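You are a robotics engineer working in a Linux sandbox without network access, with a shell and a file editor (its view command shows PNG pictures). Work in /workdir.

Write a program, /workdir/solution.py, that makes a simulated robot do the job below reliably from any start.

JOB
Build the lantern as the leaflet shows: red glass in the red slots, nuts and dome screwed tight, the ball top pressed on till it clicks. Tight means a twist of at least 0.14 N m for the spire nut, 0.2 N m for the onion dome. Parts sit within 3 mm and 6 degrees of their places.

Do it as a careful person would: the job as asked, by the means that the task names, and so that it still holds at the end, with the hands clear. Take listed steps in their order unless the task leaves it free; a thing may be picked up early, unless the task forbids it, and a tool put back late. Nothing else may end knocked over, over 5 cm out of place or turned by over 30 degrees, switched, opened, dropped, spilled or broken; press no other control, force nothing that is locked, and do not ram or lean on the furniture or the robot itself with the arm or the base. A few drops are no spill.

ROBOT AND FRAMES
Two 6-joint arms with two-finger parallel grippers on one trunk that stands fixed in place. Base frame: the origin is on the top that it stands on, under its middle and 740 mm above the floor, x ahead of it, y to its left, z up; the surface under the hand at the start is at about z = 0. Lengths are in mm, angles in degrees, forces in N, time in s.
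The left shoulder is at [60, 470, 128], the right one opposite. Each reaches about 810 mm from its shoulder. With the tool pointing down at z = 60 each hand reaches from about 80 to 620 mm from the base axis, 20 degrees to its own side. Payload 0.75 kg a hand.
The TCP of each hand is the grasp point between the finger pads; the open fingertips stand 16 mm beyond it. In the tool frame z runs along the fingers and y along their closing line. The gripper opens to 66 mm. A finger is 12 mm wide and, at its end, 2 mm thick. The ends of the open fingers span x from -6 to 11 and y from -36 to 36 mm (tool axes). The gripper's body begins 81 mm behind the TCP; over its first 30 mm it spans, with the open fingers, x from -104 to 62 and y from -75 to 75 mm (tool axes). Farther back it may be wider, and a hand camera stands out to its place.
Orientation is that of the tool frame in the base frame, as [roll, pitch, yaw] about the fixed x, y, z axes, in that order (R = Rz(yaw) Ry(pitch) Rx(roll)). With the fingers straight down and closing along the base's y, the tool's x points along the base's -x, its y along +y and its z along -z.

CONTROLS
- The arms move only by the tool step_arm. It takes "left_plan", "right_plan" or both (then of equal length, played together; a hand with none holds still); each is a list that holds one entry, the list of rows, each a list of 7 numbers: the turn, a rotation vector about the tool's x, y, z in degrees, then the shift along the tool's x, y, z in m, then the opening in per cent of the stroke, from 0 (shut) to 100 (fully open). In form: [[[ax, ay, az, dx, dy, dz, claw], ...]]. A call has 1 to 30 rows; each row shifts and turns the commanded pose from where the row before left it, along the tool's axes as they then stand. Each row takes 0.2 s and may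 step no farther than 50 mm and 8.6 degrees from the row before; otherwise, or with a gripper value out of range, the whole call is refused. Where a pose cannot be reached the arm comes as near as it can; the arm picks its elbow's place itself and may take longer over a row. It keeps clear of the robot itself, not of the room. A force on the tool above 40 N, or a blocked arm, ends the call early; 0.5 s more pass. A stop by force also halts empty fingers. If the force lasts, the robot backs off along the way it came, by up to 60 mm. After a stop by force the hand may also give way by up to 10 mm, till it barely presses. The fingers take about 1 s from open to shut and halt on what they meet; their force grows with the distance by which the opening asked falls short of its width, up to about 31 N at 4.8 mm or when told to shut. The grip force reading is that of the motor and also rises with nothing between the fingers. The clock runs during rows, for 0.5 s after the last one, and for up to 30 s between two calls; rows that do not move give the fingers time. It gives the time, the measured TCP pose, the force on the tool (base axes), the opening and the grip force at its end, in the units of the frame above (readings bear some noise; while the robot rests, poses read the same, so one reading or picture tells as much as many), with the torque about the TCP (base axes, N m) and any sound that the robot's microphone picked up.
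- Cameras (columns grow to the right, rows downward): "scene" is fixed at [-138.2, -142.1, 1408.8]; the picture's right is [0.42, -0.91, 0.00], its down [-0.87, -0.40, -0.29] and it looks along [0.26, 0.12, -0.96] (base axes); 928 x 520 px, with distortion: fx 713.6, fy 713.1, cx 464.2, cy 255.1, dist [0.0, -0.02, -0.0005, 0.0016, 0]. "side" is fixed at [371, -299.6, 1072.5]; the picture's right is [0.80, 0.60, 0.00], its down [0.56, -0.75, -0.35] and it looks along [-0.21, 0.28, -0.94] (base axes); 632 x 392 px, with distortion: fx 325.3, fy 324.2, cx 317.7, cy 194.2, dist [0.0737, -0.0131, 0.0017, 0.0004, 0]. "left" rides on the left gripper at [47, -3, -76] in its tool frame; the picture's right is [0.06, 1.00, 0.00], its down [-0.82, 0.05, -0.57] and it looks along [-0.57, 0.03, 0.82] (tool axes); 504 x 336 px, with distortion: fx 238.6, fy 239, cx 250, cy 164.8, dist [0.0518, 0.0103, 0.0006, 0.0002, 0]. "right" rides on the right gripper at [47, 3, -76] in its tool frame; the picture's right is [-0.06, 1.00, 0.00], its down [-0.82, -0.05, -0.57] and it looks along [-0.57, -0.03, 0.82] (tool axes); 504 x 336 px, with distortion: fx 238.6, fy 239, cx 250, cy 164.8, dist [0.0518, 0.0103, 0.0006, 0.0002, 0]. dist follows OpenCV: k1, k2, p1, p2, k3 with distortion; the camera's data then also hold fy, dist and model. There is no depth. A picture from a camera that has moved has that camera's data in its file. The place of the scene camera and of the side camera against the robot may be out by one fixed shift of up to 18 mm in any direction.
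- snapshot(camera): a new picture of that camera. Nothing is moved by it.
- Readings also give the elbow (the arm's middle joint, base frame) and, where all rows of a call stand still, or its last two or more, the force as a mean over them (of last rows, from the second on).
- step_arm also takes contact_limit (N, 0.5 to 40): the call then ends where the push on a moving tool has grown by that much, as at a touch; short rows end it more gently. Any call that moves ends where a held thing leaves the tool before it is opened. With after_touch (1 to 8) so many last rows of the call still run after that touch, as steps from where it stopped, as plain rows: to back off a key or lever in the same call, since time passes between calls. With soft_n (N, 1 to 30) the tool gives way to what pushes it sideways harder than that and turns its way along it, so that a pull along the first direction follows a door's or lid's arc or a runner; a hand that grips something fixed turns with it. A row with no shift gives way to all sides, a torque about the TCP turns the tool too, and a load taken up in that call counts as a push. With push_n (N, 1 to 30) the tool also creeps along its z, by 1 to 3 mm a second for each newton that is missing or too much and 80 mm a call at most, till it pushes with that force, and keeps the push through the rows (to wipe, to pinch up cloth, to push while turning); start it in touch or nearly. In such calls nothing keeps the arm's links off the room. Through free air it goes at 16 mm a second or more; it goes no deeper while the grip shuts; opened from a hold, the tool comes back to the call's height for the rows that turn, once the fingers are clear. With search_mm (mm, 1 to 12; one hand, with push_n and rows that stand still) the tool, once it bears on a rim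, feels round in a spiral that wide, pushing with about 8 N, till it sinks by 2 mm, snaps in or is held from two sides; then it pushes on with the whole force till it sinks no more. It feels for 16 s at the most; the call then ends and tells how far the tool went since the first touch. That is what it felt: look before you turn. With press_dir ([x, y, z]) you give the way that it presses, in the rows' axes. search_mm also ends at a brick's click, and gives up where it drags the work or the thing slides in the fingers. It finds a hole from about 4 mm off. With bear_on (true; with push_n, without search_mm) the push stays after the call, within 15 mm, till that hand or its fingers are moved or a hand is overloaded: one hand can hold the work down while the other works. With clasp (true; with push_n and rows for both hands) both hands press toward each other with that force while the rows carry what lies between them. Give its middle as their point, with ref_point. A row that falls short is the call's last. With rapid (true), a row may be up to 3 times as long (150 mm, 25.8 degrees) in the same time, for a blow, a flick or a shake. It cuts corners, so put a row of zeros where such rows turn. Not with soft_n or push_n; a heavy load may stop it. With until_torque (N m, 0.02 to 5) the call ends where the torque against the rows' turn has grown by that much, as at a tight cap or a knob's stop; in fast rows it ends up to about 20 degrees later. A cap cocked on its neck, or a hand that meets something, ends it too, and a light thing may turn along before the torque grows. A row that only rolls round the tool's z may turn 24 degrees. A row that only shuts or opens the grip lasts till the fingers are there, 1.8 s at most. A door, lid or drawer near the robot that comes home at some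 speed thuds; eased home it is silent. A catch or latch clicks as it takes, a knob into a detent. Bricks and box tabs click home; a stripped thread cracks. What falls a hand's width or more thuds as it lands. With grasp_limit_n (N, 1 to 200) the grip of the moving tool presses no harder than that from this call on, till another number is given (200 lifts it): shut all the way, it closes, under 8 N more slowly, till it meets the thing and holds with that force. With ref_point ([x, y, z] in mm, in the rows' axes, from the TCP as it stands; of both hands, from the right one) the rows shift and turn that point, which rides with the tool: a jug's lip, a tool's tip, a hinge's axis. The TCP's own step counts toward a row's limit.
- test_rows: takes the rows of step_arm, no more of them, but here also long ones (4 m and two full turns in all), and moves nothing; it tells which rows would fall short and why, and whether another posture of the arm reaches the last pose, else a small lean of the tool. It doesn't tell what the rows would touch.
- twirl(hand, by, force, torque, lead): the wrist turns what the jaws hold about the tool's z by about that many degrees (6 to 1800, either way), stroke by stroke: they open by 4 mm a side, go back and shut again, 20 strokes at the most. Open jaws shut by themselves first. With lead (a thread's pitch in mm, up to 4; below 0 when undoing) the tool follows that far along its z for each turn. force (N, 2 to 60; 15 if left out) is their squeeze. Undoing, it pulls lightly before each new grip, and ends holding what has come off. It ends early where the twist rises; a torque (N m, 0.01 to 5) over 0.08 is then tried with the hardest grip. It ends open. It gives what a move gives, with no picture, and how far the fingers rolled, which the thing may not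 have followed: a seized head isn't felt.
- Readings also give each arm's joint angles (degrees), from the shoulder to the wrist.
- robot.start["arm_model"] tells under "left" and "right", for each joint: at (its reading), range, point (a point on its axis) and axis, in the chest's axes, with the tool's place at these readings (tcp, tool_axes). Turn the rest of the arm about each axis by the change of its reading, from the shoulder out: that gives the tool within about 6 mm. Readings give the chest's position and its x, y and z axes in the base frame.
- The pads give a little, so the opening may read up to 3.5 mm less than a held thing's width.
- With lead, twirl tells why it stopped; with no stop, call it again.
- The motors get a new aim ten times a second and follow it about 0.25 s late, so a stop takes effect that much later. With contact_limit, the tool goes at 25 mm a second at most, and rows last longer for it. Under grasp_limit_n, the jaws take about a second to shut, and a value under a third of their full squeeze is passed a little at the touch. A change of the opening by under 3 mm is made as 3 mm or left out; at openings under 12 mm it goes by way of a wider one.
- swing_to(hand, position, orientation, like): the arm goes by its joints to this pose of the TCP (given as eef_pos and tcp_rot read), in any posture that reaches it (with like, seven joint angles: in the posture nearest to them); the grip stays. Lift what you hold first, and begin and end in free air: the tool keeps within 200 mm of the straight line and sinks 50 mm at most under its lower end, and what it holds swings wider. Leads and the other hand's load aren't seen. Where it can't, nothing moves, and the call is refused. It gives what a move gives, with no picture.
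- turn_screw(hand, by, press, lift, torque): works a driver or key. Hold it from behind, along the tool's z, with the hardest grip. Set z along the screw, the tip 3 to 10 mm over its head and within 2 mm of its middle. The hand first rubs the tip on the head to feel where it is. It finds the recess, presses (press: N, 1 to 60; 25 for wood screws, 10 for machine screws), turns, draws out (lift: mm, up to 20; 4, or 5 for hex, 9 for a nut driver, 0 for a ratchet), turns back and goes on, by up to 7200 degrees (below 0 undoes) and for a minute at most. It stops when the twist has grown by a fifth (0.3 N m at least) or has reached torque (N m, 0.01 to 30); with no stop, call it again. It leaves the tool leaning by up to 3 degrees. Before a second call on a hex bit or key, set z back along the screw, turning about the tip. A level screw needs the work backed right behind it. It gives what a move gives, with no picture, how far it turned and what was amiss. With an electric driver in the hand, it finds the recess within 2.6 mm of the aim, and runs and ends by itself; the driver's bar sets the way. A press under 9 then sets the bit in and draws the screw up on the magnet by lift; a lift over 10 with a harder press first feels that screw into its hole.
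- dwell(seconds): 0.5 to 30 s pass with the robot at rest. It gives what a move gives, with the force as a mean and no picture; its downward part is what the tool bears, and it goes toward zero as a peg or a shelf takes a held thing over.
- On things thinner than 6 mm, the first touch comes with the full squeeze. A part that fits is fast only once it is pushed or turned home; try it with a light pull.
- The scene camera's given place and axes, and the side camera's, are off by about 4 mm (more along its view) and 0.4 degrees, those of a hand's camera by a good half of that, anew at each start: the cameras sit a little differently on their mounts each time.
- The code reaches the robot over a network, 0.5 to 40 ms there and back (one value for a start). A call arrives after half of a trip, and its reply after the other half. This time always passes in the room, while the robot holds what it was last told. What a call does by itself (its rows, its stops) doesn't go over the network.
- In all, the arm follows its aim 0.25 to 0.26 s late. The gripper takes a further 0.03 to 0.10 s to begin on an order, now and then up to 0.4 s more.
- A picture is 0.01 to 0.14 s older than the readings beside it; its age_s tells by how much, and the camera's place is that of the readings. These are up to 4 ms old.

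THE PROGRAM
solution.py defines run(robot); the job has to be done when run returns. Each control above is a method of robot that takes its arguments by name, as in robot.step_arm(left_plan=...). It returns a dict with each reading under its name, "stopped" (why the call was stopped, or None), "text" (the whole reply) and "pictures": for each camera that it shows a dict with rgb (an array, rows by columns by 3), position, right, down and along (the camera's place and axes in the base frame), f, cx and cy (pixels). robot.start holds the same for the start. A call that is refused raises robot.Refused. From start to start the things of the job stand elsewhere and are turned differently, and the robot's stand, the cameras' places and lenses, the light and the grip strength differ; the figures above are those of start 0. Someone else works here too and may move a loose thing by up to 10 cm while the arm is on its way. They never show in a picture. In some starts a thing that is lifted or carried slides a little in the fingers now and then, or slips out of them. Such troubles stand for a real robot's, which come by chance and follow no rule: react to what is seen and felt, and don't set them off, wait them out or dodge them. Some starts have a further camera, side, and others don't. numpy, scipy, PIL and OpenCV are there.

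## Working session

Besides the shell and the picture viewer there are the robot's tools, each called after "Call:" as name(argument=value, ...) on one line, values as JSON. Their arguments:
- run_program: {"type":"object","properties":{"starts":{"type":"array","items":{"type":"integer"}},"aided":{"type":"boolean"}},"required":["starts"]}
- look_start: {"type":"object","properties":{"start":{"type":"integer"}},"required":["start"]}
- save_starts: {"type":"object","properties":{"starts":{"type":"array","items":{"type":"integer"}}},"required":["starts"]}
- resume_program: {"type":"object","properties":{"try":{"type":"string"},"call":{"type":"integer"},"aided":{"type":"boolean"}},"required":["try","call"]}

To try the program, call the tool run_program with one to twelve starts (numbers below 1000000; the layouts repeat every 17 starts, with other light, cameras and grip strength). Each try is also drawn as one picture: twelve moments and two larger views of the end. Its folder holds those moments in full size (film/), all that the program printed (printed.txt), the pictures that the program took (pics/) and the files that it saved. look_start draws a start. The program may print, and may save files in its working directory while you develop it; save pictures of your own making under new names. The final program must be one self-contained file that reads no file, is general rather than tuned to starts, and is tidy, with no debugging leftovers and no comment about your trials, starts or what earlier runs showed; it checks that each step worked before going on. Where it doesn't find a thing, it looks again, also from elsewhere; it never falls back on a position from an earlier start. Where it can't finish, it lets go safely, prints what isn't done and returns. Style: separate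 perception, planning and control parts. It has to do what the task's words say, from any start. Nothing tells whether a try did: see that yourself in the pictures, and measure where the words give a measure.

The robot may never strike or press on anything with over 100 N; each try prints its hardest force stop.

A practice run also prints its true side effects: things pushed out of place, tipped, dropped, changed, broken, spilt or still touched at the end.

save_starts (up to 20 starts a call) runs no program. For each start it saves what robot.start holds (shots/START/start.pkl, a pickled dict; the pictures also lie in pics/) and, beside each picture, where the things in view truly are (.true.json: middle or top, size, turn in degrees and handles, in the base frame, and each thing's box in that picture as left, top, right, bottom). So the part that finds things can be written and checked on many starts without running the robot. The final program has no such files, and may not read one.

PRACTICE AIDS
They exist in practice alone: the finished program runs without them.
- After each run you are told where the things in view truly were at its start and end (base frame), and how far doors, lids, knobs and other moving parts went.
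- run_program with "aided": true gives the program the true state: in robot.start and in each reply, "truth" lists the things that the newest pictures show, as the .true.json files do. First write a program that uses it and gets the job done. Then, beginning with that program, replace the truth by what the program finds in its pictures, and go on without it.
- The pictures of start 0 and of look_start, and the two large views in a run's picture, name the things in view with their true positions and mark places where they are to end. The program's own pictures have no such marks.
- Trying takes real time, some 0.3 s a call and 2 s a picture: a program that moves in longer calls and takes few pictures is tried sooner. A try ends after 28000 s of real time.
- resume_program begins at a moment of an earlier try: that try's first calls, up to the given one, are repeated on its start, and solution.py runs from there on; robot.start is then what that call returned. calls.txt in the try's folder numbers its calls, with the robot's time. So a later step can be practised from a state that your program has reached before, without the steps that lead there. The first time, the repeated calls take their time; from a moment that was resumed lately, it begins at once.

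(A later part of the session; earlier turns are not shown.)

```bash
cd /workdir && for s in 163 170 172; do n=$(ls runs/056_start$s/pics/*.png | sort -V | tail -$([ $s = 172 ] && echo 6 || echo 12)); python3 dev/mont.py $([ $s = 172 ] && echo 3 || echo 4) 0.9 $n; cp /tmp/a.png /tmp/a$s.png; done; cat src/h_lookout.py
```

```text
# ======================================================================================
# Skills: looking
# ======================================================================================

SCAN = [(70, 370, 270, 15, 0), (68, 320, 300, -10, 0), (62, 255, 265, -20, 0), (10, 220, 265, -15, 0),
        (12, 330, 300, -8, 0), (12, 370, 270, 20, 0), (42, 380, 270, 10, 0), (60, 365, 255, 10, 150)]
LEAST_MATCH, LEAST_LIKENESS = 0.26, 1.08


def seat_play(kind):
    """By how much a part may be off its place while it sits there; a panel can lean in its slot."""
    return (1, 0.5, 1.5, 2.5, 0.5, 0.2) if kind is PANEL else (1, 1, 1.5, 0.7, 0.7, 0.5)


def strays(part):
    """Covariances for a panel that may have gone down beside its slot and turned there; none for other parts."""
    return [np.diag([2, 6, 0.5, 3, 1, yaw]) ** 2 for yaw in (2, 12) if part.kind is PANEL]


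def is_astray(world, part, place):
    """Whether a part is a panel whose foot stands beside its slot."""
    return part.kind is PANEL and abs((inverse(place.pose(world)) @ world.pose(part))[1, 3]) > 2.7


class Lookout:
    """Finds things with the hand cameras and keeps the world up to date."""

    def __init__(self, robot):
        self.world = World(robot.start)
        self.arms = [Arm(robot, self.world, side) for side in ("left", "right")]
        for arm in self.arms:
            arm.resync()

    def park(self, arm):
        if np.abs(arm.hand.q - PARKED).max() > 12:
            arm.travel(arm.kinematics.forward(PARKED), still=0)

    def use(self, arm):
        """Gets the other arm out of this one's way, unless that holds something."""
        for other in self.arms:
            if other is not arm and not self.world.children(other.hand):
                self.park(other)
        return arm

    def observe(self, view, thing, *spreads, mover=None):
        """Fits a thing to a view and tells how well it matches, or 0; where it does, the world is updated.

        The spreads are covariances of moves that it, or the mover that it stands on, may have made; the likelier ones first.
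        """
        best, merit, moved = None, -np.inf, None
        lever = adjoint(self.world.relative(mover or thing, thing))
        for spread in spreads or [np.zeros((6, 6))]:
            fit = self.world.fit(view, thing, lever @ spread @ lever.T)
            if fit and fit.cost < 30 and fit.match - 0.004 * fit.cost > merit + 0.05 + 2 / fit.count:
                best, merit, moved = fit, fit.match - 0.004 * fit.cost, spread
        trace_fit(self.world, view, thing, best, [s is moved for s in spreads])
        if best is None or best.match < LEAST_MATCH:
            return 0.0
        self.world.loosen(mover or thing, moved)
        self.world.absorb(view, thing, best)
        return best.match

    @staticmethod
    def go(arm, T):
        """Brings an empty hand to a pose; tells whether it got there."""
        try:
            arm.travel(T, FULL_OPENING)
        except Failure as failure:
            print(f"Trouble: {failure}.")
            return False
        return True

    def look_from(self, arm, T):
        """A list with the view from a tool pose, or an empty one where the arm doesn't get there."""
        return [arm.view()] if T is not None and self.go(arm, T) else []

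    def scan(self, swing=0.0):
        """Pictures of the whole table from high above."""
        views = []
        for arm in self.arms:
            if self.world.children(arm.hand):
                continue
            self.use(arm)
            foot, inward = arm.kinematics.shoulder * (1, 1, 0), -np.sign(arm.kinematics.shoulder[1])
            for direction, radius, height, tilt, roll in SCAN:
                direction, roll = inward * (direction + swing), inward * (roll + swing)
                views += self.look_from(arm, pose(foot + polar(radius, direction, height)) @ pointing(direction, tilt, roll))
        return views

    def eyes(self, views):
        return [self.world.pose(view.hand.camera, view)[:3, 3] for view in views]

    def close_views(self, point, distance, slants, without=(), radius=12.0):
        """Pictures from several sides of what is within a radius of a point."""
        views = []
        nearest = sorted(self.arms, key=lambda a: np.linalg.norm(a.kinematics.shoulder - point) + 80 * self.is_parked(a))
        arm = self.use(next(a for a in nearest if not self.world.children(a.hand)))
        space = Space(self.world, arm.hand, FULL_OPENING)
        for slant in slants:
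            options = (viewpoint(space, point, distance * k, slant, self.eyes(views), without, radius=radius)
                       for k in (1, 1.3, 1.7, 2.2))
            views += self.look_from(arm, next((T for T in options if T is not None), None))
        return views

    def post_watcher(self, holder, point, sweep, unlike):
        """Brings the other arm to where it sees a point under the holder from the side; returns it, or None."""
        arm = next(arm for arm in self.arms if arm is not holder)
        space = Space(self.world, arm.hand, FULL_OPENING, sweep=sweep)
        for distance in (175, 215, 270, 340):
            T = viewpoint(space, point, distance, 52, unlike, self.world.children(holder.hand))
            if T is not None and self.go(arm, T):
                return arm
        return None

    @staticmethod
    def is_parked(arm):
        return np.abs(arm.hand.q - PARKED).max() < 12

    def find_base(self, base, views):
        """Finds the base in single views, as the arms' errors are not known yet."""
        candidates = [(score, view, T) for view in views
                      for score, T in Survey(self.world, [view], TABLE_AREA, 5).candidates(BASE, BASE.shape, 2)]
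        rough, fits = np.diag([5, 5, 8, 2, 2, 3]) ** 2, []
        for score, view, T in sorted(candidates, key=lambda c: -c[0])[:12]:
            self.world.put(base, None, T, np.zeros(6))
            fit = locate(view.picture, BASE.shape, self.world.relative(base, view.hand.camera, view), rough,
                         self.world.in_view(view, [base]))
            trace("base candidate", score, T[:2, 3], fit and fit.match, fit and fit.count)
            if fit and fit.match > LEAST_MATCH:
                fits.append((fit.match * min(fit.count, 500) ** 0.3, view, T, fit))
        base.lost = True
        if fits:
            _, view, T, fit = max(fits, key=lambda f: f[0])
            self.world.put(base, None, T, level_spread(T, 25, 5, lean=0.05))
            self.world.absorb(view, base, fit)
        return not base.lost

    def find_surroundings(self, leaflet, views):
        """Notes the leaflet and the walls, which the arms have to keep clear of."""
        leaflet.lost = True
        score, T = Survey(self.world, views, TABLE_AREA, 5).candidates(LEAFLET, LEAFLET.shape)[0]
        trace("leaflet", score, T[:2, 3], heading(T[:, 0]))
        if score > 0.3:
            self.world.put(leaflet, None, T, np.zeros(6))

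    def calibrate(self, arm, base):
        """Learns a hand's errors from pictures of the base at many angles."""
        self.use(arm)
        views, way = [], 1 if arm.hand.q[5] < 0 else -1
        for roll, distance, slant in ((0, 260, 15), (-55, 220, 35), (-110, 230, 10), (-160, 220, 30),
                                      (-30, 200, 45), (50, 230, 5), (110, 210, 40), (160, 230, 15)):
            centre = carry(self.world.pose(base), (0, 0, 45))
            space = Space(self.world, arm.hand, FULL_OPENING)
            T = viewpoint(space, centre, distance, slant, self.eyes(views), [base], way * roll)
            views += [view for view in self.look_from(arm, T) if self.observe(view, base)]
        return views

    def find_first(self, base, leaflet):
        """Finds the base and calibrates both hands on it; returns the views from above and those of the base."""
        for swing in (0, 8, -8):
            base.lost = True
            views = self.scan(swing)
            if self.find_base(base, views):
                self.find_surroundings(leaflet, views)
                close = [self.calibrate(arm, base) for arm in self.arms[::-1]]
                if min(map(len, close)) >= 4:
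                    close = sum(close, [])
                    self.resolve_sixth_turn(base, close[::3])
                    self.find_surroundings(leaflet, views + close)
                    return views, close
        raise DeadEnd("can't make out the base")

    def resolve_sixth_turn(self, thing, views):
        gain = sixth_turn_gain(self.world, views, thing)
        trace("sixth turn gain", thing.kind.name, gain)
        if gain > 0:
            T = self.world.pose(thing) @ turn(2, 60)
            self.world.put(thing, None, T, level_spread(T, 2, 1, lean=0.05))
            for view in views:
                self.observe(view, thing)

    def settle_on(self, thing, T, views):
        """Puts a found thing into the world and fits it to the views that show it best; without a match it stays lost."""
        big, shape = is_big(thing.kind.shape), self.world.assembly(thing)
        known = thing.rest[:2, 3].any() and self.world.children(thing)
        if known:
            change = heading(T[:, 0]) - heading(thing.rest[:, 0])
            T = T @ turn(2, wrap(change, 60 if thing.kind is BASE else 180) - change)
        self.world.put(thing, None, T, level_spread(T, 4 if big else 2, 2 if big else 10))
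        shown = [view for view in views if overlap(self.world, view, shape, T, [thing, *self.world.children(thing)])]
        shown.sort(key=lambda view: np.linalg.norm(self.world.relative(thing, view.hand.camera, view)[:3, 3]))
        seen = [view for view in shown[:4] if self.observe(view, thing)]
        thing.lost = not seen
        if seen and thing.kind.period == 120 and not known:
            self.resolve_sixth_turn(thing, seen)

    def discover_big(self, things, views, area):
        """Finds lost big things, the plainest first, so that no two are taken for one."""
        things = list(things)
        while things:
            survey = Survey(self.world, views, area, 4)
            score, T, thing = max(((*survey.candidates(t.kind, t.kind.shape)[0], t) for t in things), key=lambda c: c[0])
            trace("big", thing.kind.name, score, T[:2, 3])
            if score > 0.55:
                self.settle_on(thing, T, views)
            things.remove(thing)

    def identify(self, point, things, views):
        """Which of some lost small things the views show near a point, if any; it is put into the world.

        Kinds that aren't lost compete at a handicap. Where two guesses are nearly as good, more views decide.
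        """
        kinds = {**dict.fromkeys((SOCKET, CANDLE, NUT, DOME, BALL), 0.1), **{thing.kind: 0.0 for thing in things}}
        guesses = guesses_near(self.world, views, point, kinds)
        if len(guesses) > 1 and LEAST_LIKENESS < guesses[0][0] < guesses[1][0] + 0.12:
            views = views + self.close_views(point, 165, (52, 52, 5), radius=25)
            guesses = guesses_near(self.world, views, point, kinds)
        score, T, kind = guesses[0] if guesses else (0, None, None)
        thing = next((thing for thing in things if thing.kind is kind), None)
        if not thing or score < LEAST_LIKENESS:
            return None
        self.world.put(thing, None, T, level_spread(T, 1, 4))
        for view in views:
            self.observe(view, thing)
        return thing

    def discover_small(self, things, views, area):
        """Looks closely at the patches that may be lost small things; returns those at which none was found."""
        patches, empty = [patch for patch in Survey(self.world, views, area, 2.5).patches() if patch[0] > 0.25], []
        trace("patches", [(round(float(s), 2), *p[:2].round()) for s, p in patches])
        while patches and any(thing.lost for thing in things):
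            here = min(self.arms, key=self.is_parked).tool[:3, 3]
            patches.sort(key=lambda patch: np.linalg.norm(patch[1] - here) if patch[0] > 0.8 else 2000 / patch[0])
            _, point = patches.pop(0)
            close = self.close_views(point, 165, (20, 42))
            if not close or not self.identify(point, [thing for thing in things if thing.lost], close):
                empty.append(point)
        return empty

    def discover_long(self, thing, views, area):
        """Looks closely at what may be a lost long part, however it lies or leans.

        Faint edges will do where its silhouette is well filled, as the sides of a lying column mirror the table.
        """
        world, kind, last_seen = self.world, thing.kind, thing.rest
        silhouette = np.prod(np.sort(kind.shape.high - kind.shape.low)[1:])
        nearby = on_the_table(world, last_seen[:2, 3] + [(-110,), (110,)])
        guesses = Hunt(world, views, kind, nearby).candidates()[:1] + Hunt(world, views, kind, area).candidates()[:2]
        for score, T in guesses:
            trace("hunt", kind.name, score, carry(T, kind.shape.centre), T[:3, 2])
            if score < 0.04 * silhouette:
                continue
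            middle = carry(T, kind.shape.centre)
            close = self.close_views(middle, 200, (5, 35, 35), radius=45)
            for score, T in Hunt(world, close, kind, (middle[:2] - 70, middle[:2] + 70)).candidates()[:1]:
                world.put(thing, None, T, (1.5, 1.5, 1.5, 2, 2, 3 * (kind is PANEL)))
                match = np.median([self.observe(view, thing) for view in close[::-1]])
                shares = [overlap(world, view, kind.shape, world.pose(thing), [thing]) for view in close]
                trace_hunt(world, thing, score, match, shares)
                least = LEAST_MATCH if score > 0.55 * silhouette else 0.37
                if match > least and min((share for share in shares if share is not None), default=1) > 0.45:
                    flat = laid_flat(kind, world.pose(thing))
                    if flat is not None:
                        world.put(thing, None, flat, level_spread(flat, 1, 1))
                    return
                world.lose(thing)
                thing.rest = last_seen

    def lost(self):
        return [thing for thing in self.world.things if thing.lost and thing.kind is not LEAFLET]

    def review(self, views):
        """Checks the things on the table in new views; one that isn't where they should show it is lost."""
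        for thing in self.world.present():
            if thing.parent is not None or thing.kind is LEAFLET:
                continue
            T = self.world.pose(thing)
            if is_big(thing.kind.shape):
                moves = [level_spread(T, shift, yaw, 0, 0) for shift, yaw in ((0.3, 0.2), (5, 3))]
                shown = itertools.islice((view for view in views if self.world.shows(view, thing)), 4)
                signs = [self.observe(view, thing, *moves) > 0 for view in shown]
            else:
                shares = [overlap(self.world, view, thing.kind.shape, T, [thing]) for view in views]
                signs = [share > 0.3 for share in shares if share is not None]
            trace("review", thing.kind.name, signs)
            if len(signs) > 1 and not any(signs) and thing.kind is not BASE:
                self.world.lose(thing)

    def discover(self, views, area=TABLE_AREA):
        """Finds what it can of the lost things in some views; returns spots that are worth another look."""
        area = on_the_table(self.world, area)
        self.review(views)
        self.discover_big([thing for thing in self.lost() if is_big(thing.kind.shape)], views, area)
        for thing in self.lost():
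            if thing.kind.is_long:
                self.discover_long(thing, views, area)
        small = [thing for thing in self.lost() if not is_big(thing.kind.shape) and not thing.kind.is_long]
        return self.discover_small(small, views, area) if small else []

    def look_round(self, point):
        views = self.close_views(point * (1, 1, 0), 300, (10, 25, 25), radius=70)
        self.discover(views, (point[:2] - 300, point[:2] + 300))

    def find(self, places=()):
        """Finds all lost things: round the places where they were last seen, else anywhere on the table."""
        last_seen, others = list(places), []
        for swing in (8, -8, 0):
            for point in (last_seen + others)[:3]:
                if self.lost():
                    self.look_round(point)
            if not self.lost():
                return
            others = self.discover(self.scan(swing))
        if self.lost():
            raise DeadEnd("can't find: " + ", ".join(thing.kind.name for thing in self.lost()))

    def views_of(self, shape, T, without=()):
        return self.close_views(carry(T, shape.centre), 150 + shape.radius, (20, 35), without, min(shape.radius, 40))

    def confirm(self, thing, views=None):
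        """Whether pictures from nearby, these or new ones, show a thing where it is believed to be."""
        T = self.world.pose(thing)
        views = self.views_of(thing.kind.shape, T, [thing, *self.world.children(thing)]) if views is None else views
        for view in views if strays(thing) else ():
            self.observe(view, thing, np.zeros((6, 6)), *strays(thing))
        return np.mean([self.observe(view, thing, level_spread(T, 1, 1)) for view in views] or 0) > 0.45
```

View /tmp/a163.png

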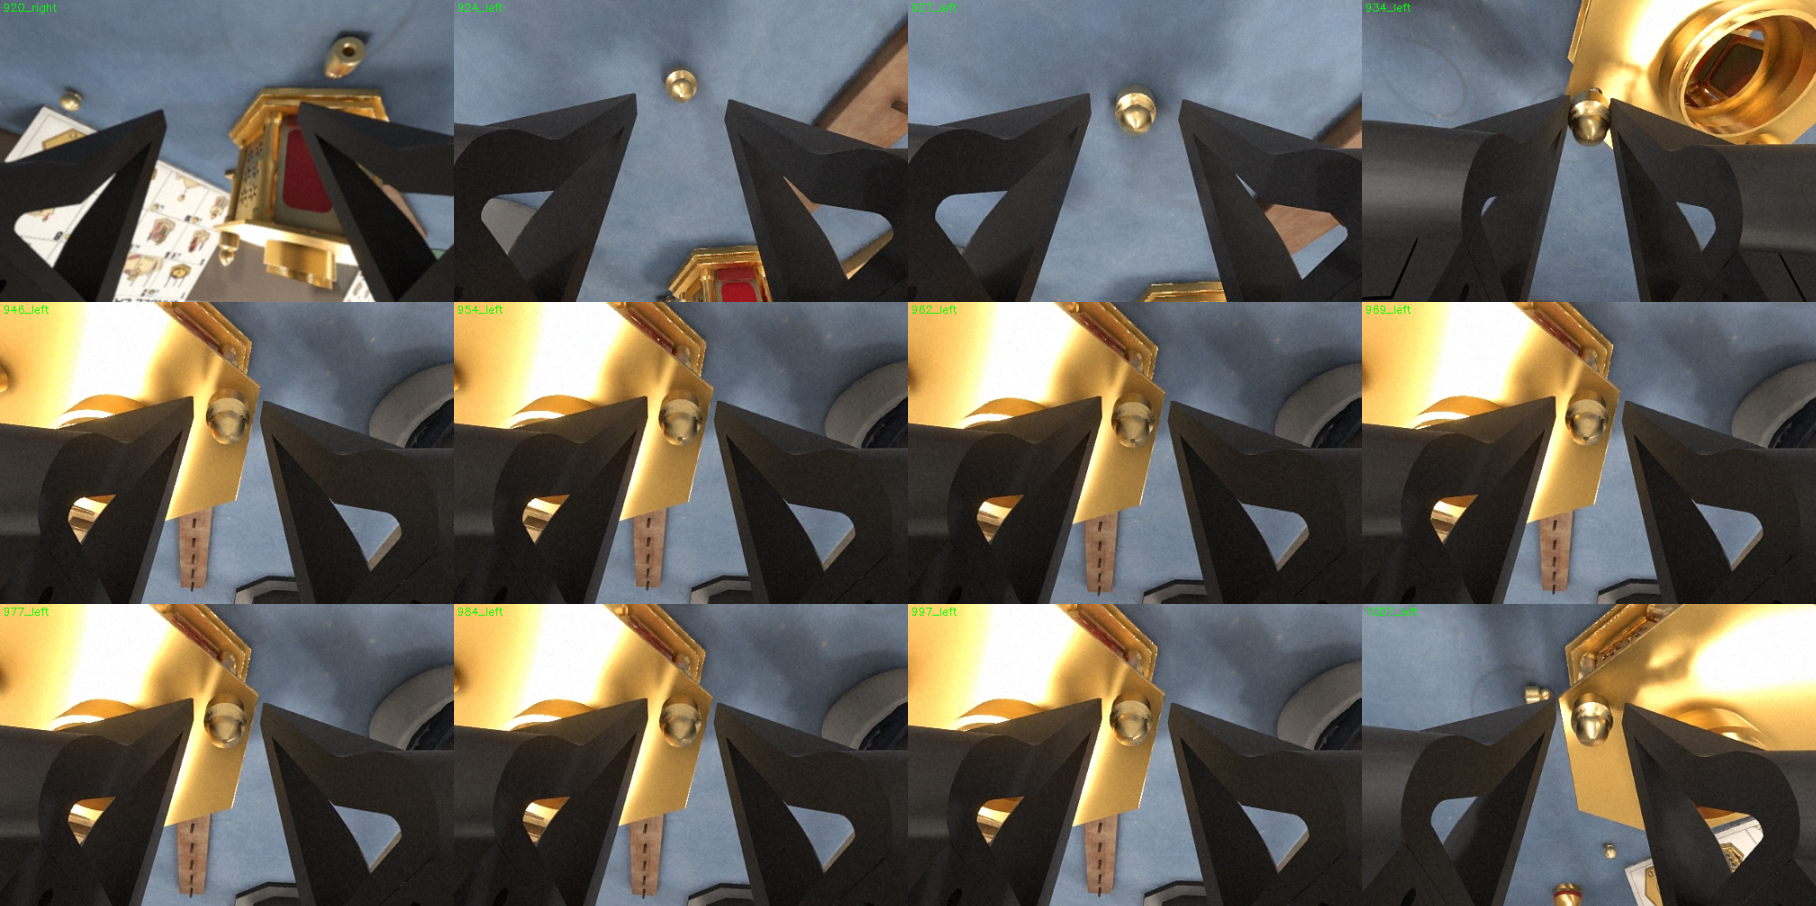

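View /tmp/a170.png

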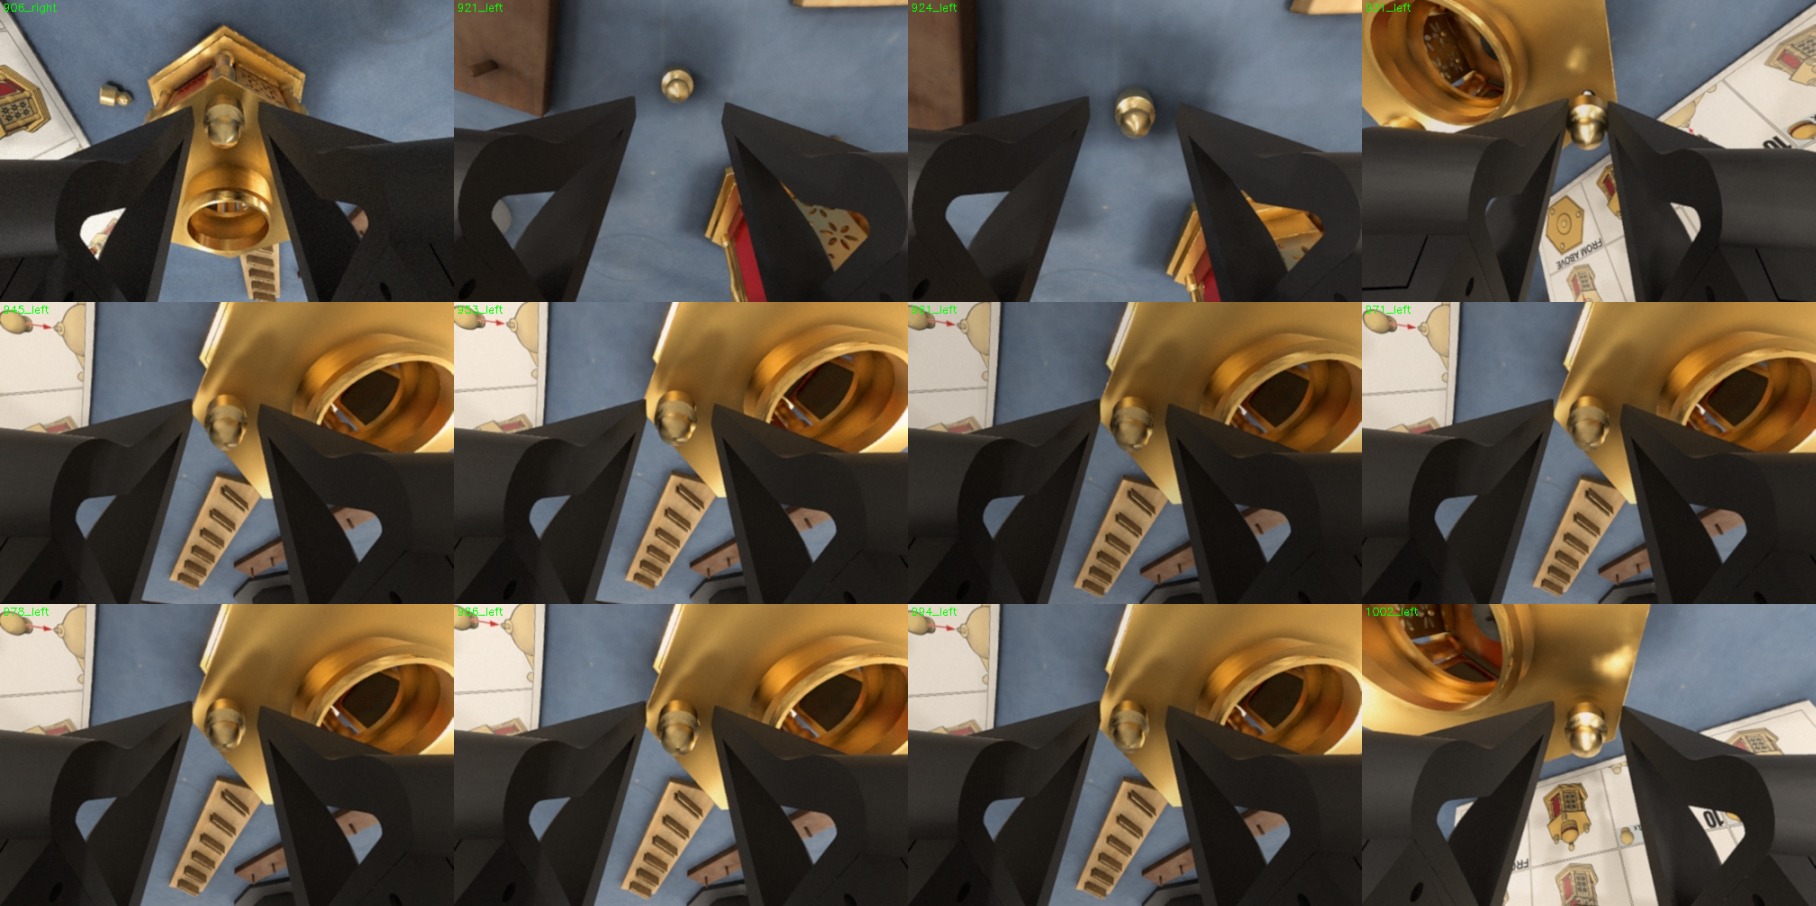

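View /tmp/a172.png

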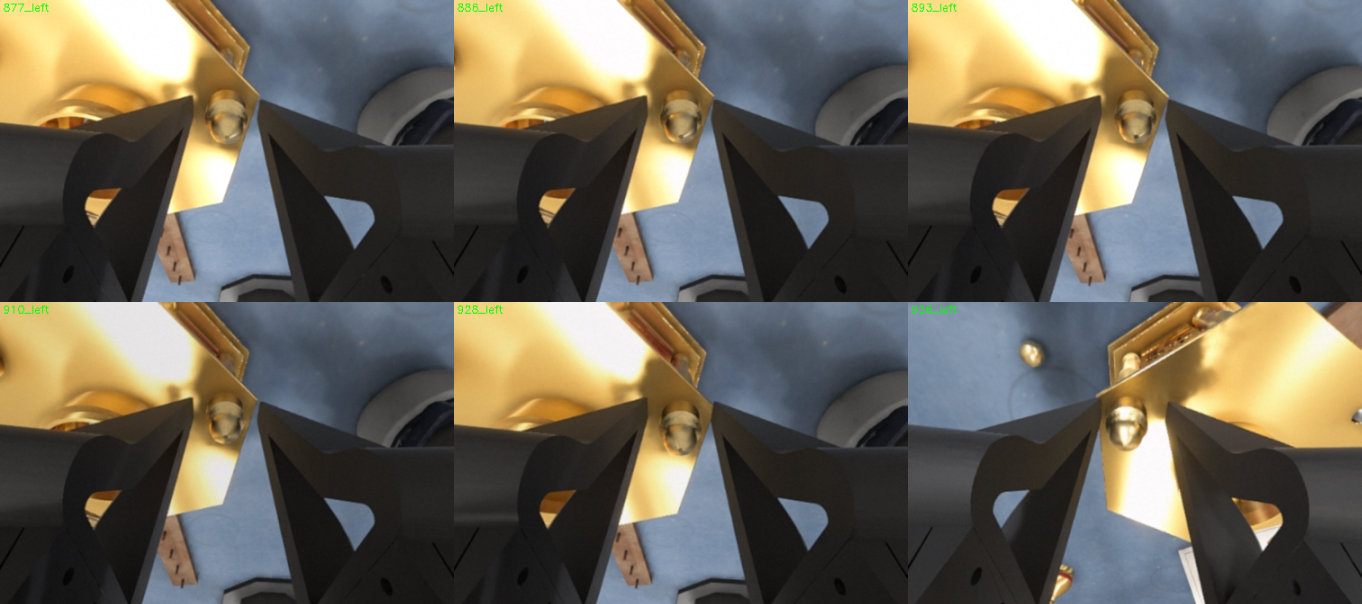

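```bash
cd /workdir && cat src/i_handling.py | sed -n 1,330p; grep -n "NUT\|BALL\|class Grip" -A0 src/b_parts.py; sed -n '/^class Grip/,/^class Kind/p' src/b_parts.py; sed -n 108,140p src/b_parts.py; cat /tmp/resume.py; cat dev/state.py; ls -d runs/05[2-5]*; ls runs/052*/*.pkl runs/053*/*.pkl runs/055*/*.pkl 2>/dev/null | head -40
```

```text
# ======================================================================================
# Skills: handling
# ======================================================================================

class Missing(Failure):
    """A thing is not where it was believed to be."""

    def __init__(self, thing, where):
        super().__init__(f"the {thing.kind.name} is not {where}")
        self.thing = thing


class Handler:
    """Takes parts and fits them, checking each stage."""

    def __init__(self, lookout):
        self.lookout, self.world = lookout, lookout.world
        self.watcher, self.watched_from, self.stuck = None, [], []

    def arm_of(self, hand):
        return next(arm for arm in self.lookout.arms if arm.hand is hand)

    def observe_host(self, view, host, without=()):
        """Measures the rack or the lantern that a part stands on or is to go on; tells how well it matches."""
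        root = root_of(host)
        if root is None:
            return 0.0
        moves = [level_spread(self.world.pose(root), shift, yaw, 0, 0) for shift, yaw in ((0.15, 0.08), (3, 3))]
        tops = [t for t in self.world.present(without) if t.kind in (ROOF, DOME) and root in lineage(t)]
        for top in tops:
            self.world.loosen(top, (0.1, 0.1, 0, 0, 0, 0.05))
        match = max(self.lookout.observe(view, thing, *moves, mover=root) for thing in [root, *tops])
        if root.kind is BASE and match < 0.35 and any(self.world.shows(view, t) for t in [root, *tops]):
            raise Missing(root, "where it was")
        return match

    def observe_loose(self, view, part):
        """Measures a part that is about to be taken; tells how well its host matches."""
        match, T = self.observe_host(view, part.parent), self.world.pose(part)
        spreads = [level_spread(T, 0.7, 0.1 if isinstance(part.parent, Thing) else 1.0, 0.1, 0.3)]
        if not isinstance(part.parent, Thing):
            spreads.append(level_spread(T, 5, 5, 3, 3) if part.parent else level_spread(T, 5, 12, 0.1, 0.3))
        if not self.lookout.observe(view, part, *spreads):
            raise Missing(part, "where it was")
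        return match

    @staticmethod
    def grip_spread(part, sigmas):
        """The covariance of a held part that may shift and turn about the grip, with sigmas in the tool's axes.

        The pads leave a flat part less freedom than a round one, and the roof can turn between them.
        """
        freedom = {PANEL: (1, 1, 1, 0.3, 0.6, 1), ROOF: (1, 1, 1, 1, 1, 6)}.get(part.kind, 1)
        about = adjoint(pose((0, 0, part.grip.height), part.rest[:3, :3].T))
        return about @ np.diag(np.square(np.multiply(sigmas, freedom))) @ about.T

    def attach(self, part, hand):
        """Notes a part as held: the fingers have centred it and lined it up."""
        T = self.world.relative(part, hand)
        grip_point, z, y = carry(T, (0, 0, part.grip.height)), unit(T[:3, 2] * (1, 0, 1)), np.array([0, 1.0, 0])
        lined_up = pose(grip_point * (1, 0, 1), np.array([np.cross(y, z), y, z]).T)
        yaw = heading(T[:3, 0] @ lined_up[:3, :3])
        self.note_held(part, hand, lined_up @ planar(0, 0, yaw - wrap(yaw, 90) * (part.kind is PANEL), -part.grip.height))

    def note_held(self, part, hand, T):
        self.world.put(part, hand, T, np.zeros(6))
        self.world.loosen(part, self.grip_spread(part, (0.7, 0.3, 0.7, 0.5, 1.0, 0.3)))

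    @staticmethod
    def holds(arm, grip):
        return arm.opening == 0 and max(grip.width - 4, 0.3) < arm.hand.width < grip.width + min(3, 0.25 * grip.width)

    def check_width(self, arm, part):
        if not self.holds(arm, part.grip):
            raise Missing(part, f"in the {arm.side} hand")

    def take(self, arm, part, move):
        """Takes a part from where it rests, or from the other hand."""
        way = part.place.way(self.world) if part.place else [-35 * DOWN]
        pad = carry(inverse(move.hold), (0, 0, move.grip.height))
        arm.sounds = ""
        arm.hand.failed_grasps.append(self.world.pose(part) @ move.hold)
        arm.travel(lifted(self.world.pose(part) @ move.hold, HOVER), move.grip.opening)
        self.observe_loose(arm.view(), part)
        arm.settle(self.world.pose(part) @ move.hold, pad, (18, 8))
        host_match = self.observe_loose(arm.view(), part)
        if not arm.settle(self.world.pose(part) @ move.hold, pad, (4, 0.5), (1.0, 1.2, 2.0)):
            raise Failure(f"the {arm.side} hand doesn't get down to the {part.kind.name}")
        on_table = part.kind is PANEL and tip_heights(self.world.pose(part) @ move.hold, move.grip.opening).min() < 1.5
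        for depth in (1, 2, 3, 4) if on_table else ():
            trace("press", depth, arm.support, arm.lag, tip_heights(self.world.pose(arm.hand), move.grip.opening))
            if arm.support < 10:
                arm.lower(lifted(self.world.pose(part) @ move.hold, -depth), pad)
        arm.grip(0)
        trace("gripped", part.kind.name, arm.hand.width, arm.reply[arm.side + "_grip_force"], arm.reply[arm.side + "_force"])
        if not self.holds(arm, move.grip):
            raise Missing(part, f"between the {arm.side} fingers")
        arm.hand.failed_grasps.pop()
        giver, source, old_grip, part.grip = part.parent, part.place, part.grip, move.grip
        self.attach(part, arm.hand)
        if isinstance(giver, Hand):
            self.withdraw(self.arm_of(giver), old_grip)
            self.lookout.use(arm)
        else:
            arm.shift(way)
        trace("lifted", arm.hand.width, self.world.pose(part)[:3, 3])
        self.check_width(arm, part)
        if isinstance(giver, Thing) and giver.kind in (COLUMN_RACK, PANEL_RACK):
            self.check_rack_stays(arm, part, source, host_match)

    def check_rack_stays(self, arm, part, source, match):
        """Puts a part back if its rack, which matched this well, has come up with it."""
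        view, rack = arm.view(), source.host
        fit = self.world.fit(view, rack, level_spread(self.world.pose(rack), 2, 1.5, 0, 0))
        trace("rack after lift", match, fit and fit.match, fit and fit.count)
        if fit and fit.count > 80 and fit.match < 0.6 * match and self.stuck.count(part) < 3:
            self.stuck.append(part)
            arm.shift([(source.pose(self.world) - self.world.pose(part))[:3, 3]], 30)
            self.world.put(part, rack, source.rest, seat_play(part.kind))
            part.place = source
            raise Failure(f"the {rack.kind.name} has come up with the {part.kind.name}")

    def drag(self, arm, part, move):
        """Drags a fallen part along under the fingertips, and looks where it has got to."""
        arm.travel(lifted(self.world.pose(part) @ move.hold, HOVER), move.opening)
        self.observe_loose(arm.view(), part)
        arm.settle(self.world.pose(part) @ move.hold, np.array([0, 0, FINGERTIP]), (18, 8, 4, 1.5))
        arm.push(4, move.shift)
        arm.rise(HOVER)
        self.world.put(part, None, move.seat, np.zeros(6))
        self.lookout.find([self.world.lose(part)])

    def offer(self, arm, part, move):
        """Holds a part upright in the air, for the other hand to take."""
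        arm.travel(move.seat @ move.hold)
        self.check_width(arm, part)
        self.measure_swing(arm, part)
        trace("offered", self.world.pose(part)[:3, 3], self.world.pose(part)[:3, 2], arm.hand.q)
        part.place = move.place
        if angle_between(self.world.pose(part)[:3, 2], -DOWN) > 20:
            raise Failure(f"the {part.kind.name} has swung round in the {arm.side} fingers")

    @staticmethod
    def withdraw(arm, grip):
        arm.release(grip)
        arm.shift([-HOVER * arm.tool[:3, 2]])

    def slides(self, part):
        """The covariances of a small and of a big slide of a held part; a column may also hang askew."""
        askew = [(2, 1, 2, 2, 3, 0.3)] if part.kind is COLUMN else []
        return [self.grip_spread(part, s) for s in [(0.4, 0.05, 0.7, 0.1, 1.2, 0.08), (2.5, 0.1, 4, 0.3, 6, 0.4), *askew]]

    def measure_swing(self, arm, part):
        """Measures a long part that is held across, so that it can swing far round between the pads."""
        view, held = arm.view(), self.world.relative(part, arm.hand)
        pivot = pose(carry(held, (0, 0, part.grip.height)))

        def assume(angle):
            self.note_held(part, arm.hand, pivot @ turn(1, angle) @ inverse(pivot) @ held)
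            fit = self.world.fit(view, part, self.slides(part)[1])
            trace("swing", angle, fit and fit.match, fit and fit.cost)
            return fit.match - 0.004 * fit.cost - 0.12 * bool(angle) if fit else -1

        assume(max((0, 25, -25, 50, -50), key=assume))
        self.lookout.observe(view, part, *self.slides(part))

    def check_held(self, arm, part, host):
        """Measures how a part sits in the fingers, and the host that it is to go on."""
        self.check_width(arm, part)
        slides = self.slides(part)[:None if host else 1]
        if self.watcher:
            view, afresh = self.watcher.view(), self.grip_spread(part, (0.4, 0.4, 0.4, 0.8, 0.8, 0))
            self.observe_host(view, host)
            if self.lookout.observe(view, part, *[slide + afresh for slide in slides]):
                slides = []
        view = arm.view()
        self.observe_host(view, host)
        self.lookout.observe(view, part, *slides)
        trace("held", arm.hand.width, self.world.x[part.index])

    def watch(self, arm, place):
        """Has the other arm watch a part's entry, from a new side and across the way that the part can swing."""
        point, swing = carry(place.pose(self.world), (0, 0, place.entry + 8)), unit(np.cross(arm.tool[:3, 1], DOWN))
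        unlike = [point + swing - DOWN, point - swing - DOWN, *self.watched_from]
        self.watcher = self.lookout.post_watcher(arm, point, place.entry + 25, unlike)
        if self.watcher:
            self.watched_from.append(self.world.pose(self.watcher.hand.camera)[:3, 3])
        trace("watcher", self.watcher and self.watched_from[-1] - point, swing)

    def tool_for(self, arm, part, move, shift=(0, 0, 0)):
        """The tool pose that puts a held part on its seat, and the part's foot in the tool frame."""
        held = self.world.relative(part, arm.hand)
        return pose(shift) @ self.world.pose(move.place.host) @ move.seat @ inverse(held), held[:3, 3]

    def height_over(self, part, move):
        return (self.world.pose(part) - self.world.pose(move.place.host) @ move.seat)[2, 3]

    def align(self, arm, part, move, shift=(0, 0, 0)):
        """Holds a part just over the height where it starts to enter its place."""
        entry = move.place.entry
        arm.settle(*self.tool_for(arm, part, move, shift), [entry + 12])
        self.check_held(arm, part, move.place.host)
        arm.settle(*self.tool_for(arm, part, move, shift), (entry + 8.5, entry + 5.5, entry + 3),
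                   (0.6, 2.5, 0.4 if part.kind is ROOF else 1.5))

    def sink(self, arm, part, move, height, shift=(0, 0, 0), speed=20.0):
        """Commands a held part down to a height over its seat and tells which it has reached."""
        T, foot = self.tool_for(arm, part, move, shift)
        arm.lower(lifted(T, height), foot, speed)
        self.check_width(arm, part)
        trace("sink", height, "reached", self.height_over(part, move), arm.error(lifted(T, height), foot), arm.reply[arm.side + "_force"])
        return self.height_over(part, move)

    def bring(self, arm, part, move):
        """Carries a held part to its place and stops over it."""
        way, space = move.place.way(self.world), Space(self.world, arm.hand, arm.hand.width)
        hovers = [self.tool_for(arm, part, move, way[-1] + depth * DOWN)[0] for depth in (0, 6, 12)]
        arm.travel(next((T for T in hovers if space.joints(T) is not None), hovers[0]), still=0)
        if len(way) > 1:
            arm.settle(*self.tool_for(arm, part, move, way[1]), (8, 4))
            self.check_held(arm, part, move.place.host)
            arm.settle(*self.tool_for(arm, part, move, way[1]), [2])

    def enter(self, arm, part, move, shift):
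        """Lowers a held part onto its place; tells whether it went in rather than coming down on a rim."""
        entry, stop = move.place.entry, move.place.stop
        self.align(arm, part, move, shift)
        inside = max(entry - 4, 0.55 * entry + 0.45 * stop)
        height = self.sink(arm, part, move, entry - 6, shift)
        if inside < height < (entry - 1.5 if part.kind.is_long else np.inf):
            height = self.sink(arm, part, move, entry - 10, shift)
        return height < inside

    def slide_home(self, arm, part, move):
        """Lowers a guided part to its stop, rocking it where it binds; tells whether it got there.

        Parts that fit loosely settle the last bit by their weight.
        """
        stop, loose = move.place.stop, part.kind in (SOCKET, CANDLE, COLUMN, PANEL)
        slack = 0.4 * min(move.place.entry, 40) if loose else 1.5
        heights = np.arange(move.place.entry - 26, 4, -18)
        for radius in (1.5, 3.0):
            heights = heights[heights < self.height_over(part, move)]
            T, _ = self.tool_for(arm, part, move)
            if not len(heights) or arm.settle(T, np.zeros(3), heights):
                self.sink(arm, part, move, stop - (2 if part.kind.is_long else 4))
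            if self.height_over(part, move) < stop + slack:
                return True
            middle = arm.command
            arm.play([pose(polar(radius, 60 * k)) @ middle for k in range(7)] + [middle])
            trace("rocked", radius, self.height_over(part, move))
        self.check_held(arm, part, move.place.host)
        return self.height_over(part, move) < stop + slack + 1

    def insert(self, arm, part, move):
        """Puts a held part into its place and keeps hold of it; where it doesn't go in, it is lifted and aimed anew."""
        place, self.watcher, self.watched_from = move.place, None, []
        self.bring(arm, part, move)
        if place.host is None:
            self.align(arm, part, move)
            self.sink(arm, part, move, -2)
            return
        foot_unseen = abs(self.world.relative(part, arm.hand)[0, 3]) > 36
        for k, radius in enumerate((0, 0, 1.2, 1.2, 0, 1.8, 1.8, 2.4, 2.4)):
            if k % 3 == 1 or (k == 0 and foot_unseen):
                self.watch(arm, place)
            across = (-1) ** k * place.pose(self.world)[:3, 1] if part.kind is PANEL else polar(1, 137.5 * k)
            if self.enter(arm, part, move, radius * across) and self.slide_home(arm, part, move):
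                if part.kind is PANEL:
                    self.observe_host(arm.view(), place.host)
                    trace("across", (inverse(place.pose(self.world)) @ self.world.pose(part))[:3, 3])
                if not is_astray(self.world, part, place):
                    return
            arm.rise(place.entry + 14 - self.height_over(part, move))
        raise Failure(f"the {part.kind.name} doesn't go into its place")

    def note_placed(self, part, move):
        place, rest = move.place, move.place.rest
        if is_upright(rest):
            rest = planar(*rest[:2, 3], heading(move.seat[:, 0]), rest[2, 3] + place.stop)
        self.world.put(part, place.host, rest, seat_play(part.kind) if place.host else level_spread(rest, 2.5, 8))
        part.place = place

    def let_go(self, arm, part):
        arm.release(part.grip)
        arm.rise(HOVER)

    def set_down(self, arm, part):
        """Rests a held part on a free spot of the table and lets go of it."""
        T = plan_set_down(self.world, part, arm.hand)
        arm.travel(lifted(T, HOVER))
        arm.settle(T, np.zeros(3), (18, 8, 3, 0))
        self.world.put(part, None, self.world.pose(part), (2, 2, 2, 2, 2, 2))
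        self.let_go(arm, part)

    def check_placed(self, arm, part):
        """Looks at a part that has been let go; at a panel from aside, where it shows whether its foot is in the slot."""
        if part.place.aside.any():
            arm.shift([3.5 * self.world.pose(part.parent)[:3, :3] @ part.place.aside])
        view = arm.view()
        self.observe_host(view, part.parent, [part])
        match = self.lookout.observe(view, part, np.zeros((6, 6)), *strays(part))
        if not match or (part.kind is PANEL and (match < 0.5 or is_astray(self.world, part, part.place))):
            raise Missing(part, "where it was put")
        if part.kind is BALL:
            self.lookout.find([self.world.lose(part)])
        trace("placed", part.kind.name, self.world.x[part.index])
17:class Grip:
--
113:NUT = Kind("nut", [Lathe([(0, 0), (9.5, 0), (9.5, 12), (4.3, 15.6), (5.8, 17.6), (6.55, 20.4), (5.7, 23.3), (0.5, 27),
--
118:BALL = Kind("ball", [Lathe([(0, 0), (6.8, 0)] + [(10 * np.cos(a * RAD), 12 + 10 * np.sin(a * RAD))
class Grip:
    """A way to take a part.

    height: where the pads cross its axis. width: its width there. beyond: how far the fingertips go past that point.
    yaws: the turns about its axis at which it can be taken. play: how much wider the fingers open for it.
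    centred: whether it has to lie on the tool's axis, to be screwed, rather than in the middle of the pads.
    aside: how far beside its axis a flat part is taken.
    """

    def __init__(self, height, width, beyond, yaws=range(0, 360, 15), play=22.0, centred=False, aside=0.0):
        self.height, self.width, self.beyond, self.yaws, self.centred, self.aside = height, width, beyond, yaws, centred, aside
        self.opening, self.release = min(width + play, FULL_OPENING), min(width + 12, FULL_OPENING)

    def pose(self, yaw=0.0, tilt=0.0):
        """The tool in the frame of the part; it tilts about the fingers' closing line."""
        middle = 0 if self.centred and tilt == 0 else PAD_MIDDLE
        return (planar(0, 0, yaw, self.height) @ pose((self.aside, 0, 0)) @ turn(1, 180 - tilt)
                @ pose((-middle, 0, self.beyond - FINGERTIP)))


class Kind:
                              for x, z in ((20.3, 0), (22.3, 2), (22.3, 92), (20.3, 94))])], 180, Grip(83, 2.4, 9, (0, 180)),
             lying=[(1.2, 90)], spare_grips=[Grip(83, 2.4, 9, (0, 180), 14, aside=aside) for aside in (0, -11, 11, -17, 17)],
             low_grips=[Grip(40, 2.4, -8, (0, 180))] + [Grip(height, 44.6, 5, (90, 270), play)
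                                                        for play in (18, 8) for height in (44, 28, 12)])
ROOF = Kind("roof", roof_solids(), 120, Grip(13, 56.4, 7))
NUT = Kind("nut", [Lathe([(0, 0), (9.5, 0), (9.5, 12), (4.3, 15.6), (5.8, 17.6), (6.55, 20.4), (5.7, 23.3), (0.5, 27),
                          (0, 27)])], grip=Grip(8, 19, 5, centred=True), lying=[(9.5, 90), (8.7, 108)])
DOME = Kind("dome", [Lathe([(0, 0), (29.3, 0), (29.3, 8.6), (29.9, 14), (28.7, 20.1), (25.1, 27), (17.3, 34), (10.1, 40.8),
                            (7, SHOULDER), (2.1, SHOULDER), (2.1, SPIKE_TOP), (0, SPIKE_TOP)])],
            grip=Grip(12, 59, 8, centred=True), lying=[(19.1, 129)])
BALL = Kind("ball", [Lathe([(0, 0), (6.8, 0)] + [(10 * np.cos(a * RAD), 12 + 10 * np.sin(a * RAD))
                                                 for a in range(-45, 91, 15)])], grip=Grip(12, 20, 7), lying=[(9.7, 73)])


BLADE = np.array([(x, y, FINGERTIP) for x in (-2, 8) for y in (0, 2)] + [(x, y, -50) for x in (-23, 20) for y in (3, 36)])


def finger_solids(side):
    """One finger with the gripper shut, in the tool frame."""
    return [Block(BLADE * (1, side, 1)), box((-23, 32), (2 * side, 30 * side), (-81, -52), 0)]


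FINGERS = {side: Shape(finger_solids(side)) for side in (-1, 1)}
HAND_BODY = Shape([box((-25, 35), (-75, 75), (-111, -81)), box((30, 63), (-22, 22), (-111, -70)),
                   box((-109, -25), (-23, 23), (-130, -94)), box((-40, 45), (-38, 38), (-220, -104))])
POLE = Shape([Lathe([(0, 0), (56, 0), (56, 50), (45, 70), (45, 600), (0, 600)])])
ARM_FOOT = Shape([Lathe([(0, 0), (108, 0), (108, 22), (70, 24), (70, 170), (0, 170)])])

_DROP['p']=0
_H=set()
_regrip=Fastener.regrip
def _regrip2(self,arm,part,roll,aside=0.3):
    h=_regrip(self,arm,part,roll,aside)
    if part.kind not in _H: _H.add(part.kind); arm.release(part.grip); raise Missing(part,'TEST')
    return h
_press=Fastener.press
def _press2(self,arm,ball):
    if BALL not in _H: _H.add(BALL); arm.release(ball.grip); raise Missing(ball,'TEST')
    _press(self,arm,ball)
Fastener.regrip,Fastener.press=_regrip2,_press2
def _run(robot):
    job=load_job(robot,'/workdir/runs/045_start117/state_done15.pkl'); _T['n']=0
    try:
        S=job.steps(); job.fit_all(S[6][0],S[6][1][:1] if 0 else [max(S[6][1],key=lambda p:p.pose(job.world)[1,3])]); job.fit_all(*S[7]); job.fit_all(*S[8])
    except (Failure,DeadEnd) as e: print('Stopped:',e)
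    job.clear_hands()


def save_state(L,name,**extra):
    W=L.world; nodes=[None]+list(W.hands.values())+W.things
    d=dict(x=W.x,P=W.P,things=[(t.kind.name,nodes.index(t.parent),t.rest,t.lost) for t in W.things],places=[t.place and (t.place.rest,t.place.entry,t.place.aside,t.place.stop) for t in W.things],walls=(W.far_wall,W.right_wall,W.left_edge),
           qs=[(h.q,h.width) for h in W.hands.values()],cams=[h.camera.rest for h in W.hands.values()],kin=[h.kinematics.__dict__ for h in W.hands.values()],arms=[(a.command,a.opening,a.trim) for a in L.arms],extra=extra,gains={s:h.blue_gain for s,h in W.hands.items()},n=_T['n'],fitted=[t.fitted for t in W.things])
    if 'job' in _T: d['reds']=(_T['job'].red_slots,[W.things.index(p) for p in _T['job'].red_panels])
    pickle.dump(d,open(f'state_{name}.pkl','wb')); trace('CHECKPOINT',name,'call',_T['n'])
def load_state(robot,path):
    d=pickle.load(open(path,'rb')); s=int(path.split('start')[1].split('/')[0].split('_')[0].split('.')[0])
    L=Lookout.__new__(Lookout); W=L.world=World(pickle.load(open(f'/workdir/shots/{s%17}/start.pkl','rb')))
    kinds={k.name:k for k in globals().values() if isinstance(k,Kind)}
    for t in d['things']: W.add(kinds[t[0]])
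    nodes=[None]+list(W.hands.values())+W.things
    for t,(_,p,r,l) in zip(W.things,d['things']): t.parent,t.rest,t.lost=nodes[p],r,l
    for t,p in zip(W.things,d.get('places',[])): t.place=p and Place(t.parent,*p)
    for t,f in zip(W.things,d.get('fitted',[])): t.fitted=f
    W.x,W.P=d['x'],d['P']; W.far_wall,W.right_wall,W.left_edge=(*d['walls'],535)[:3]
    for h,c,k in zip(W.hands.values(),d['cams'],d['kin']):
        h.camera.rest=c; h.kinematics.__dict__.update(k)
        if robot and 'left_eef_pos' in robot.start: h.read(robot.start)
    import os
    for h in W.hands.values():
        f=os.path.dirname(path)+f'/pics/000_{h.side}.png'
        h.blue_gain=d['gains'][h.side] if 'gains' in d else blue_gain(cv2.imread(f)[...,::-1]) if os.path.exists(f) else 1.0
    if not robot:
        for h,(q,w) in zip(W.hands.values(),d.get('qs',[])): h.q,h.width=q,w
    if not robot: robot=type('R',(),{'start':{'left_eef_pos':0}})
    L.arms=[Arm(robot,W,s) for s in('left','right')]
    for a,(c,o,t) in zip(L.arms,d['arms']): a.command,a.opening,a.trim=c,o,t
    if robot and 'left_eef_pos' not in robot.start: L.arms[0].note(robot.dwell(seconds=0.5))
    for a in L.arms: a.relax()
    _T['n']=d['n']; _T['L']=L
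    return L,d['extra']
def load_job(robot,path):
    L,ex=load_state(robot,path); d=pickle.load(open(path,'rb')); W=L.world
    J=Job.__new__(Job); J.lookout,J.world=L,W; J.handler=Handler(L); J.fastener=Fastener(J.handler); J.base,J.leaflet=W.things[:2]; J.racks=W.things[2:4]
    J.red_slots,J.red_panels=d['reds'][0],[W.things[i] for i in d['reds'][1]]; _T['job']=J
    J.fit_all=lambda parts,places: Job.fit_all(J,parts,[q for q in places if not any(p.fitted and p.place.host is q.host and np.allclose(p.place.rest,q.rest) for p in parts)])
    return J
runs/052_start113
runs/053_start113
runs/054_start150
runs/054_start151
runs/054_start152
runs/054_start153
runs/054_start154
runs/054_start155
runs/054_start156
runs/054_start157
runs/054_start158
runs/054_start159
runs/054_start160
runs/054_start161
runs/055_start117
runs/052_start113/log.pkl
runs/052_start113/state_done3.pkl
runs/052_start113/state_done4.pkl
runs/052_start113/state_done5.pkl
runs/052_start113/state_end.pkl
runs/052_start113/state_trouble125.pkl
runs/052_start113/state_trouble168.pkl
runs/052_start113/state_trouble18.pkl
runs/052_start113/state_trouble236.pkl
runs/052_start113/views.pkl
runs/053_start113/log.pkl
runs/053_start113/state_done3.pkl
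runs/053_start113/state_end.pkl
runs/053_start113/state_trouble103.pkl
runs/053_start113/state_trouble18.pkl
runs/053_start113/state_trouble52.pkl
runs/053_start113/state_trouble74.pkl
runs/053_start113/views.pkl
runs/055_start117/log.pkl
runs/055_start117/state_done16.pkl
runs/055_start117/state_done17.pkl
runs/055_start117/state_done18.pkl
runs/055_start117/state_end.pkl
runs/055_start117/state_noway11.pkl
runs/055_start117/state_trouble11.pkl
runs/055_start117/state_trouble137.pkl
runs/055_start117/state_trouble255.pkl
runs/055_start117/state_trouble380.pkl
runs/055_start117/state_trouble50.pkl
runs/055_start117/views.pkl
```

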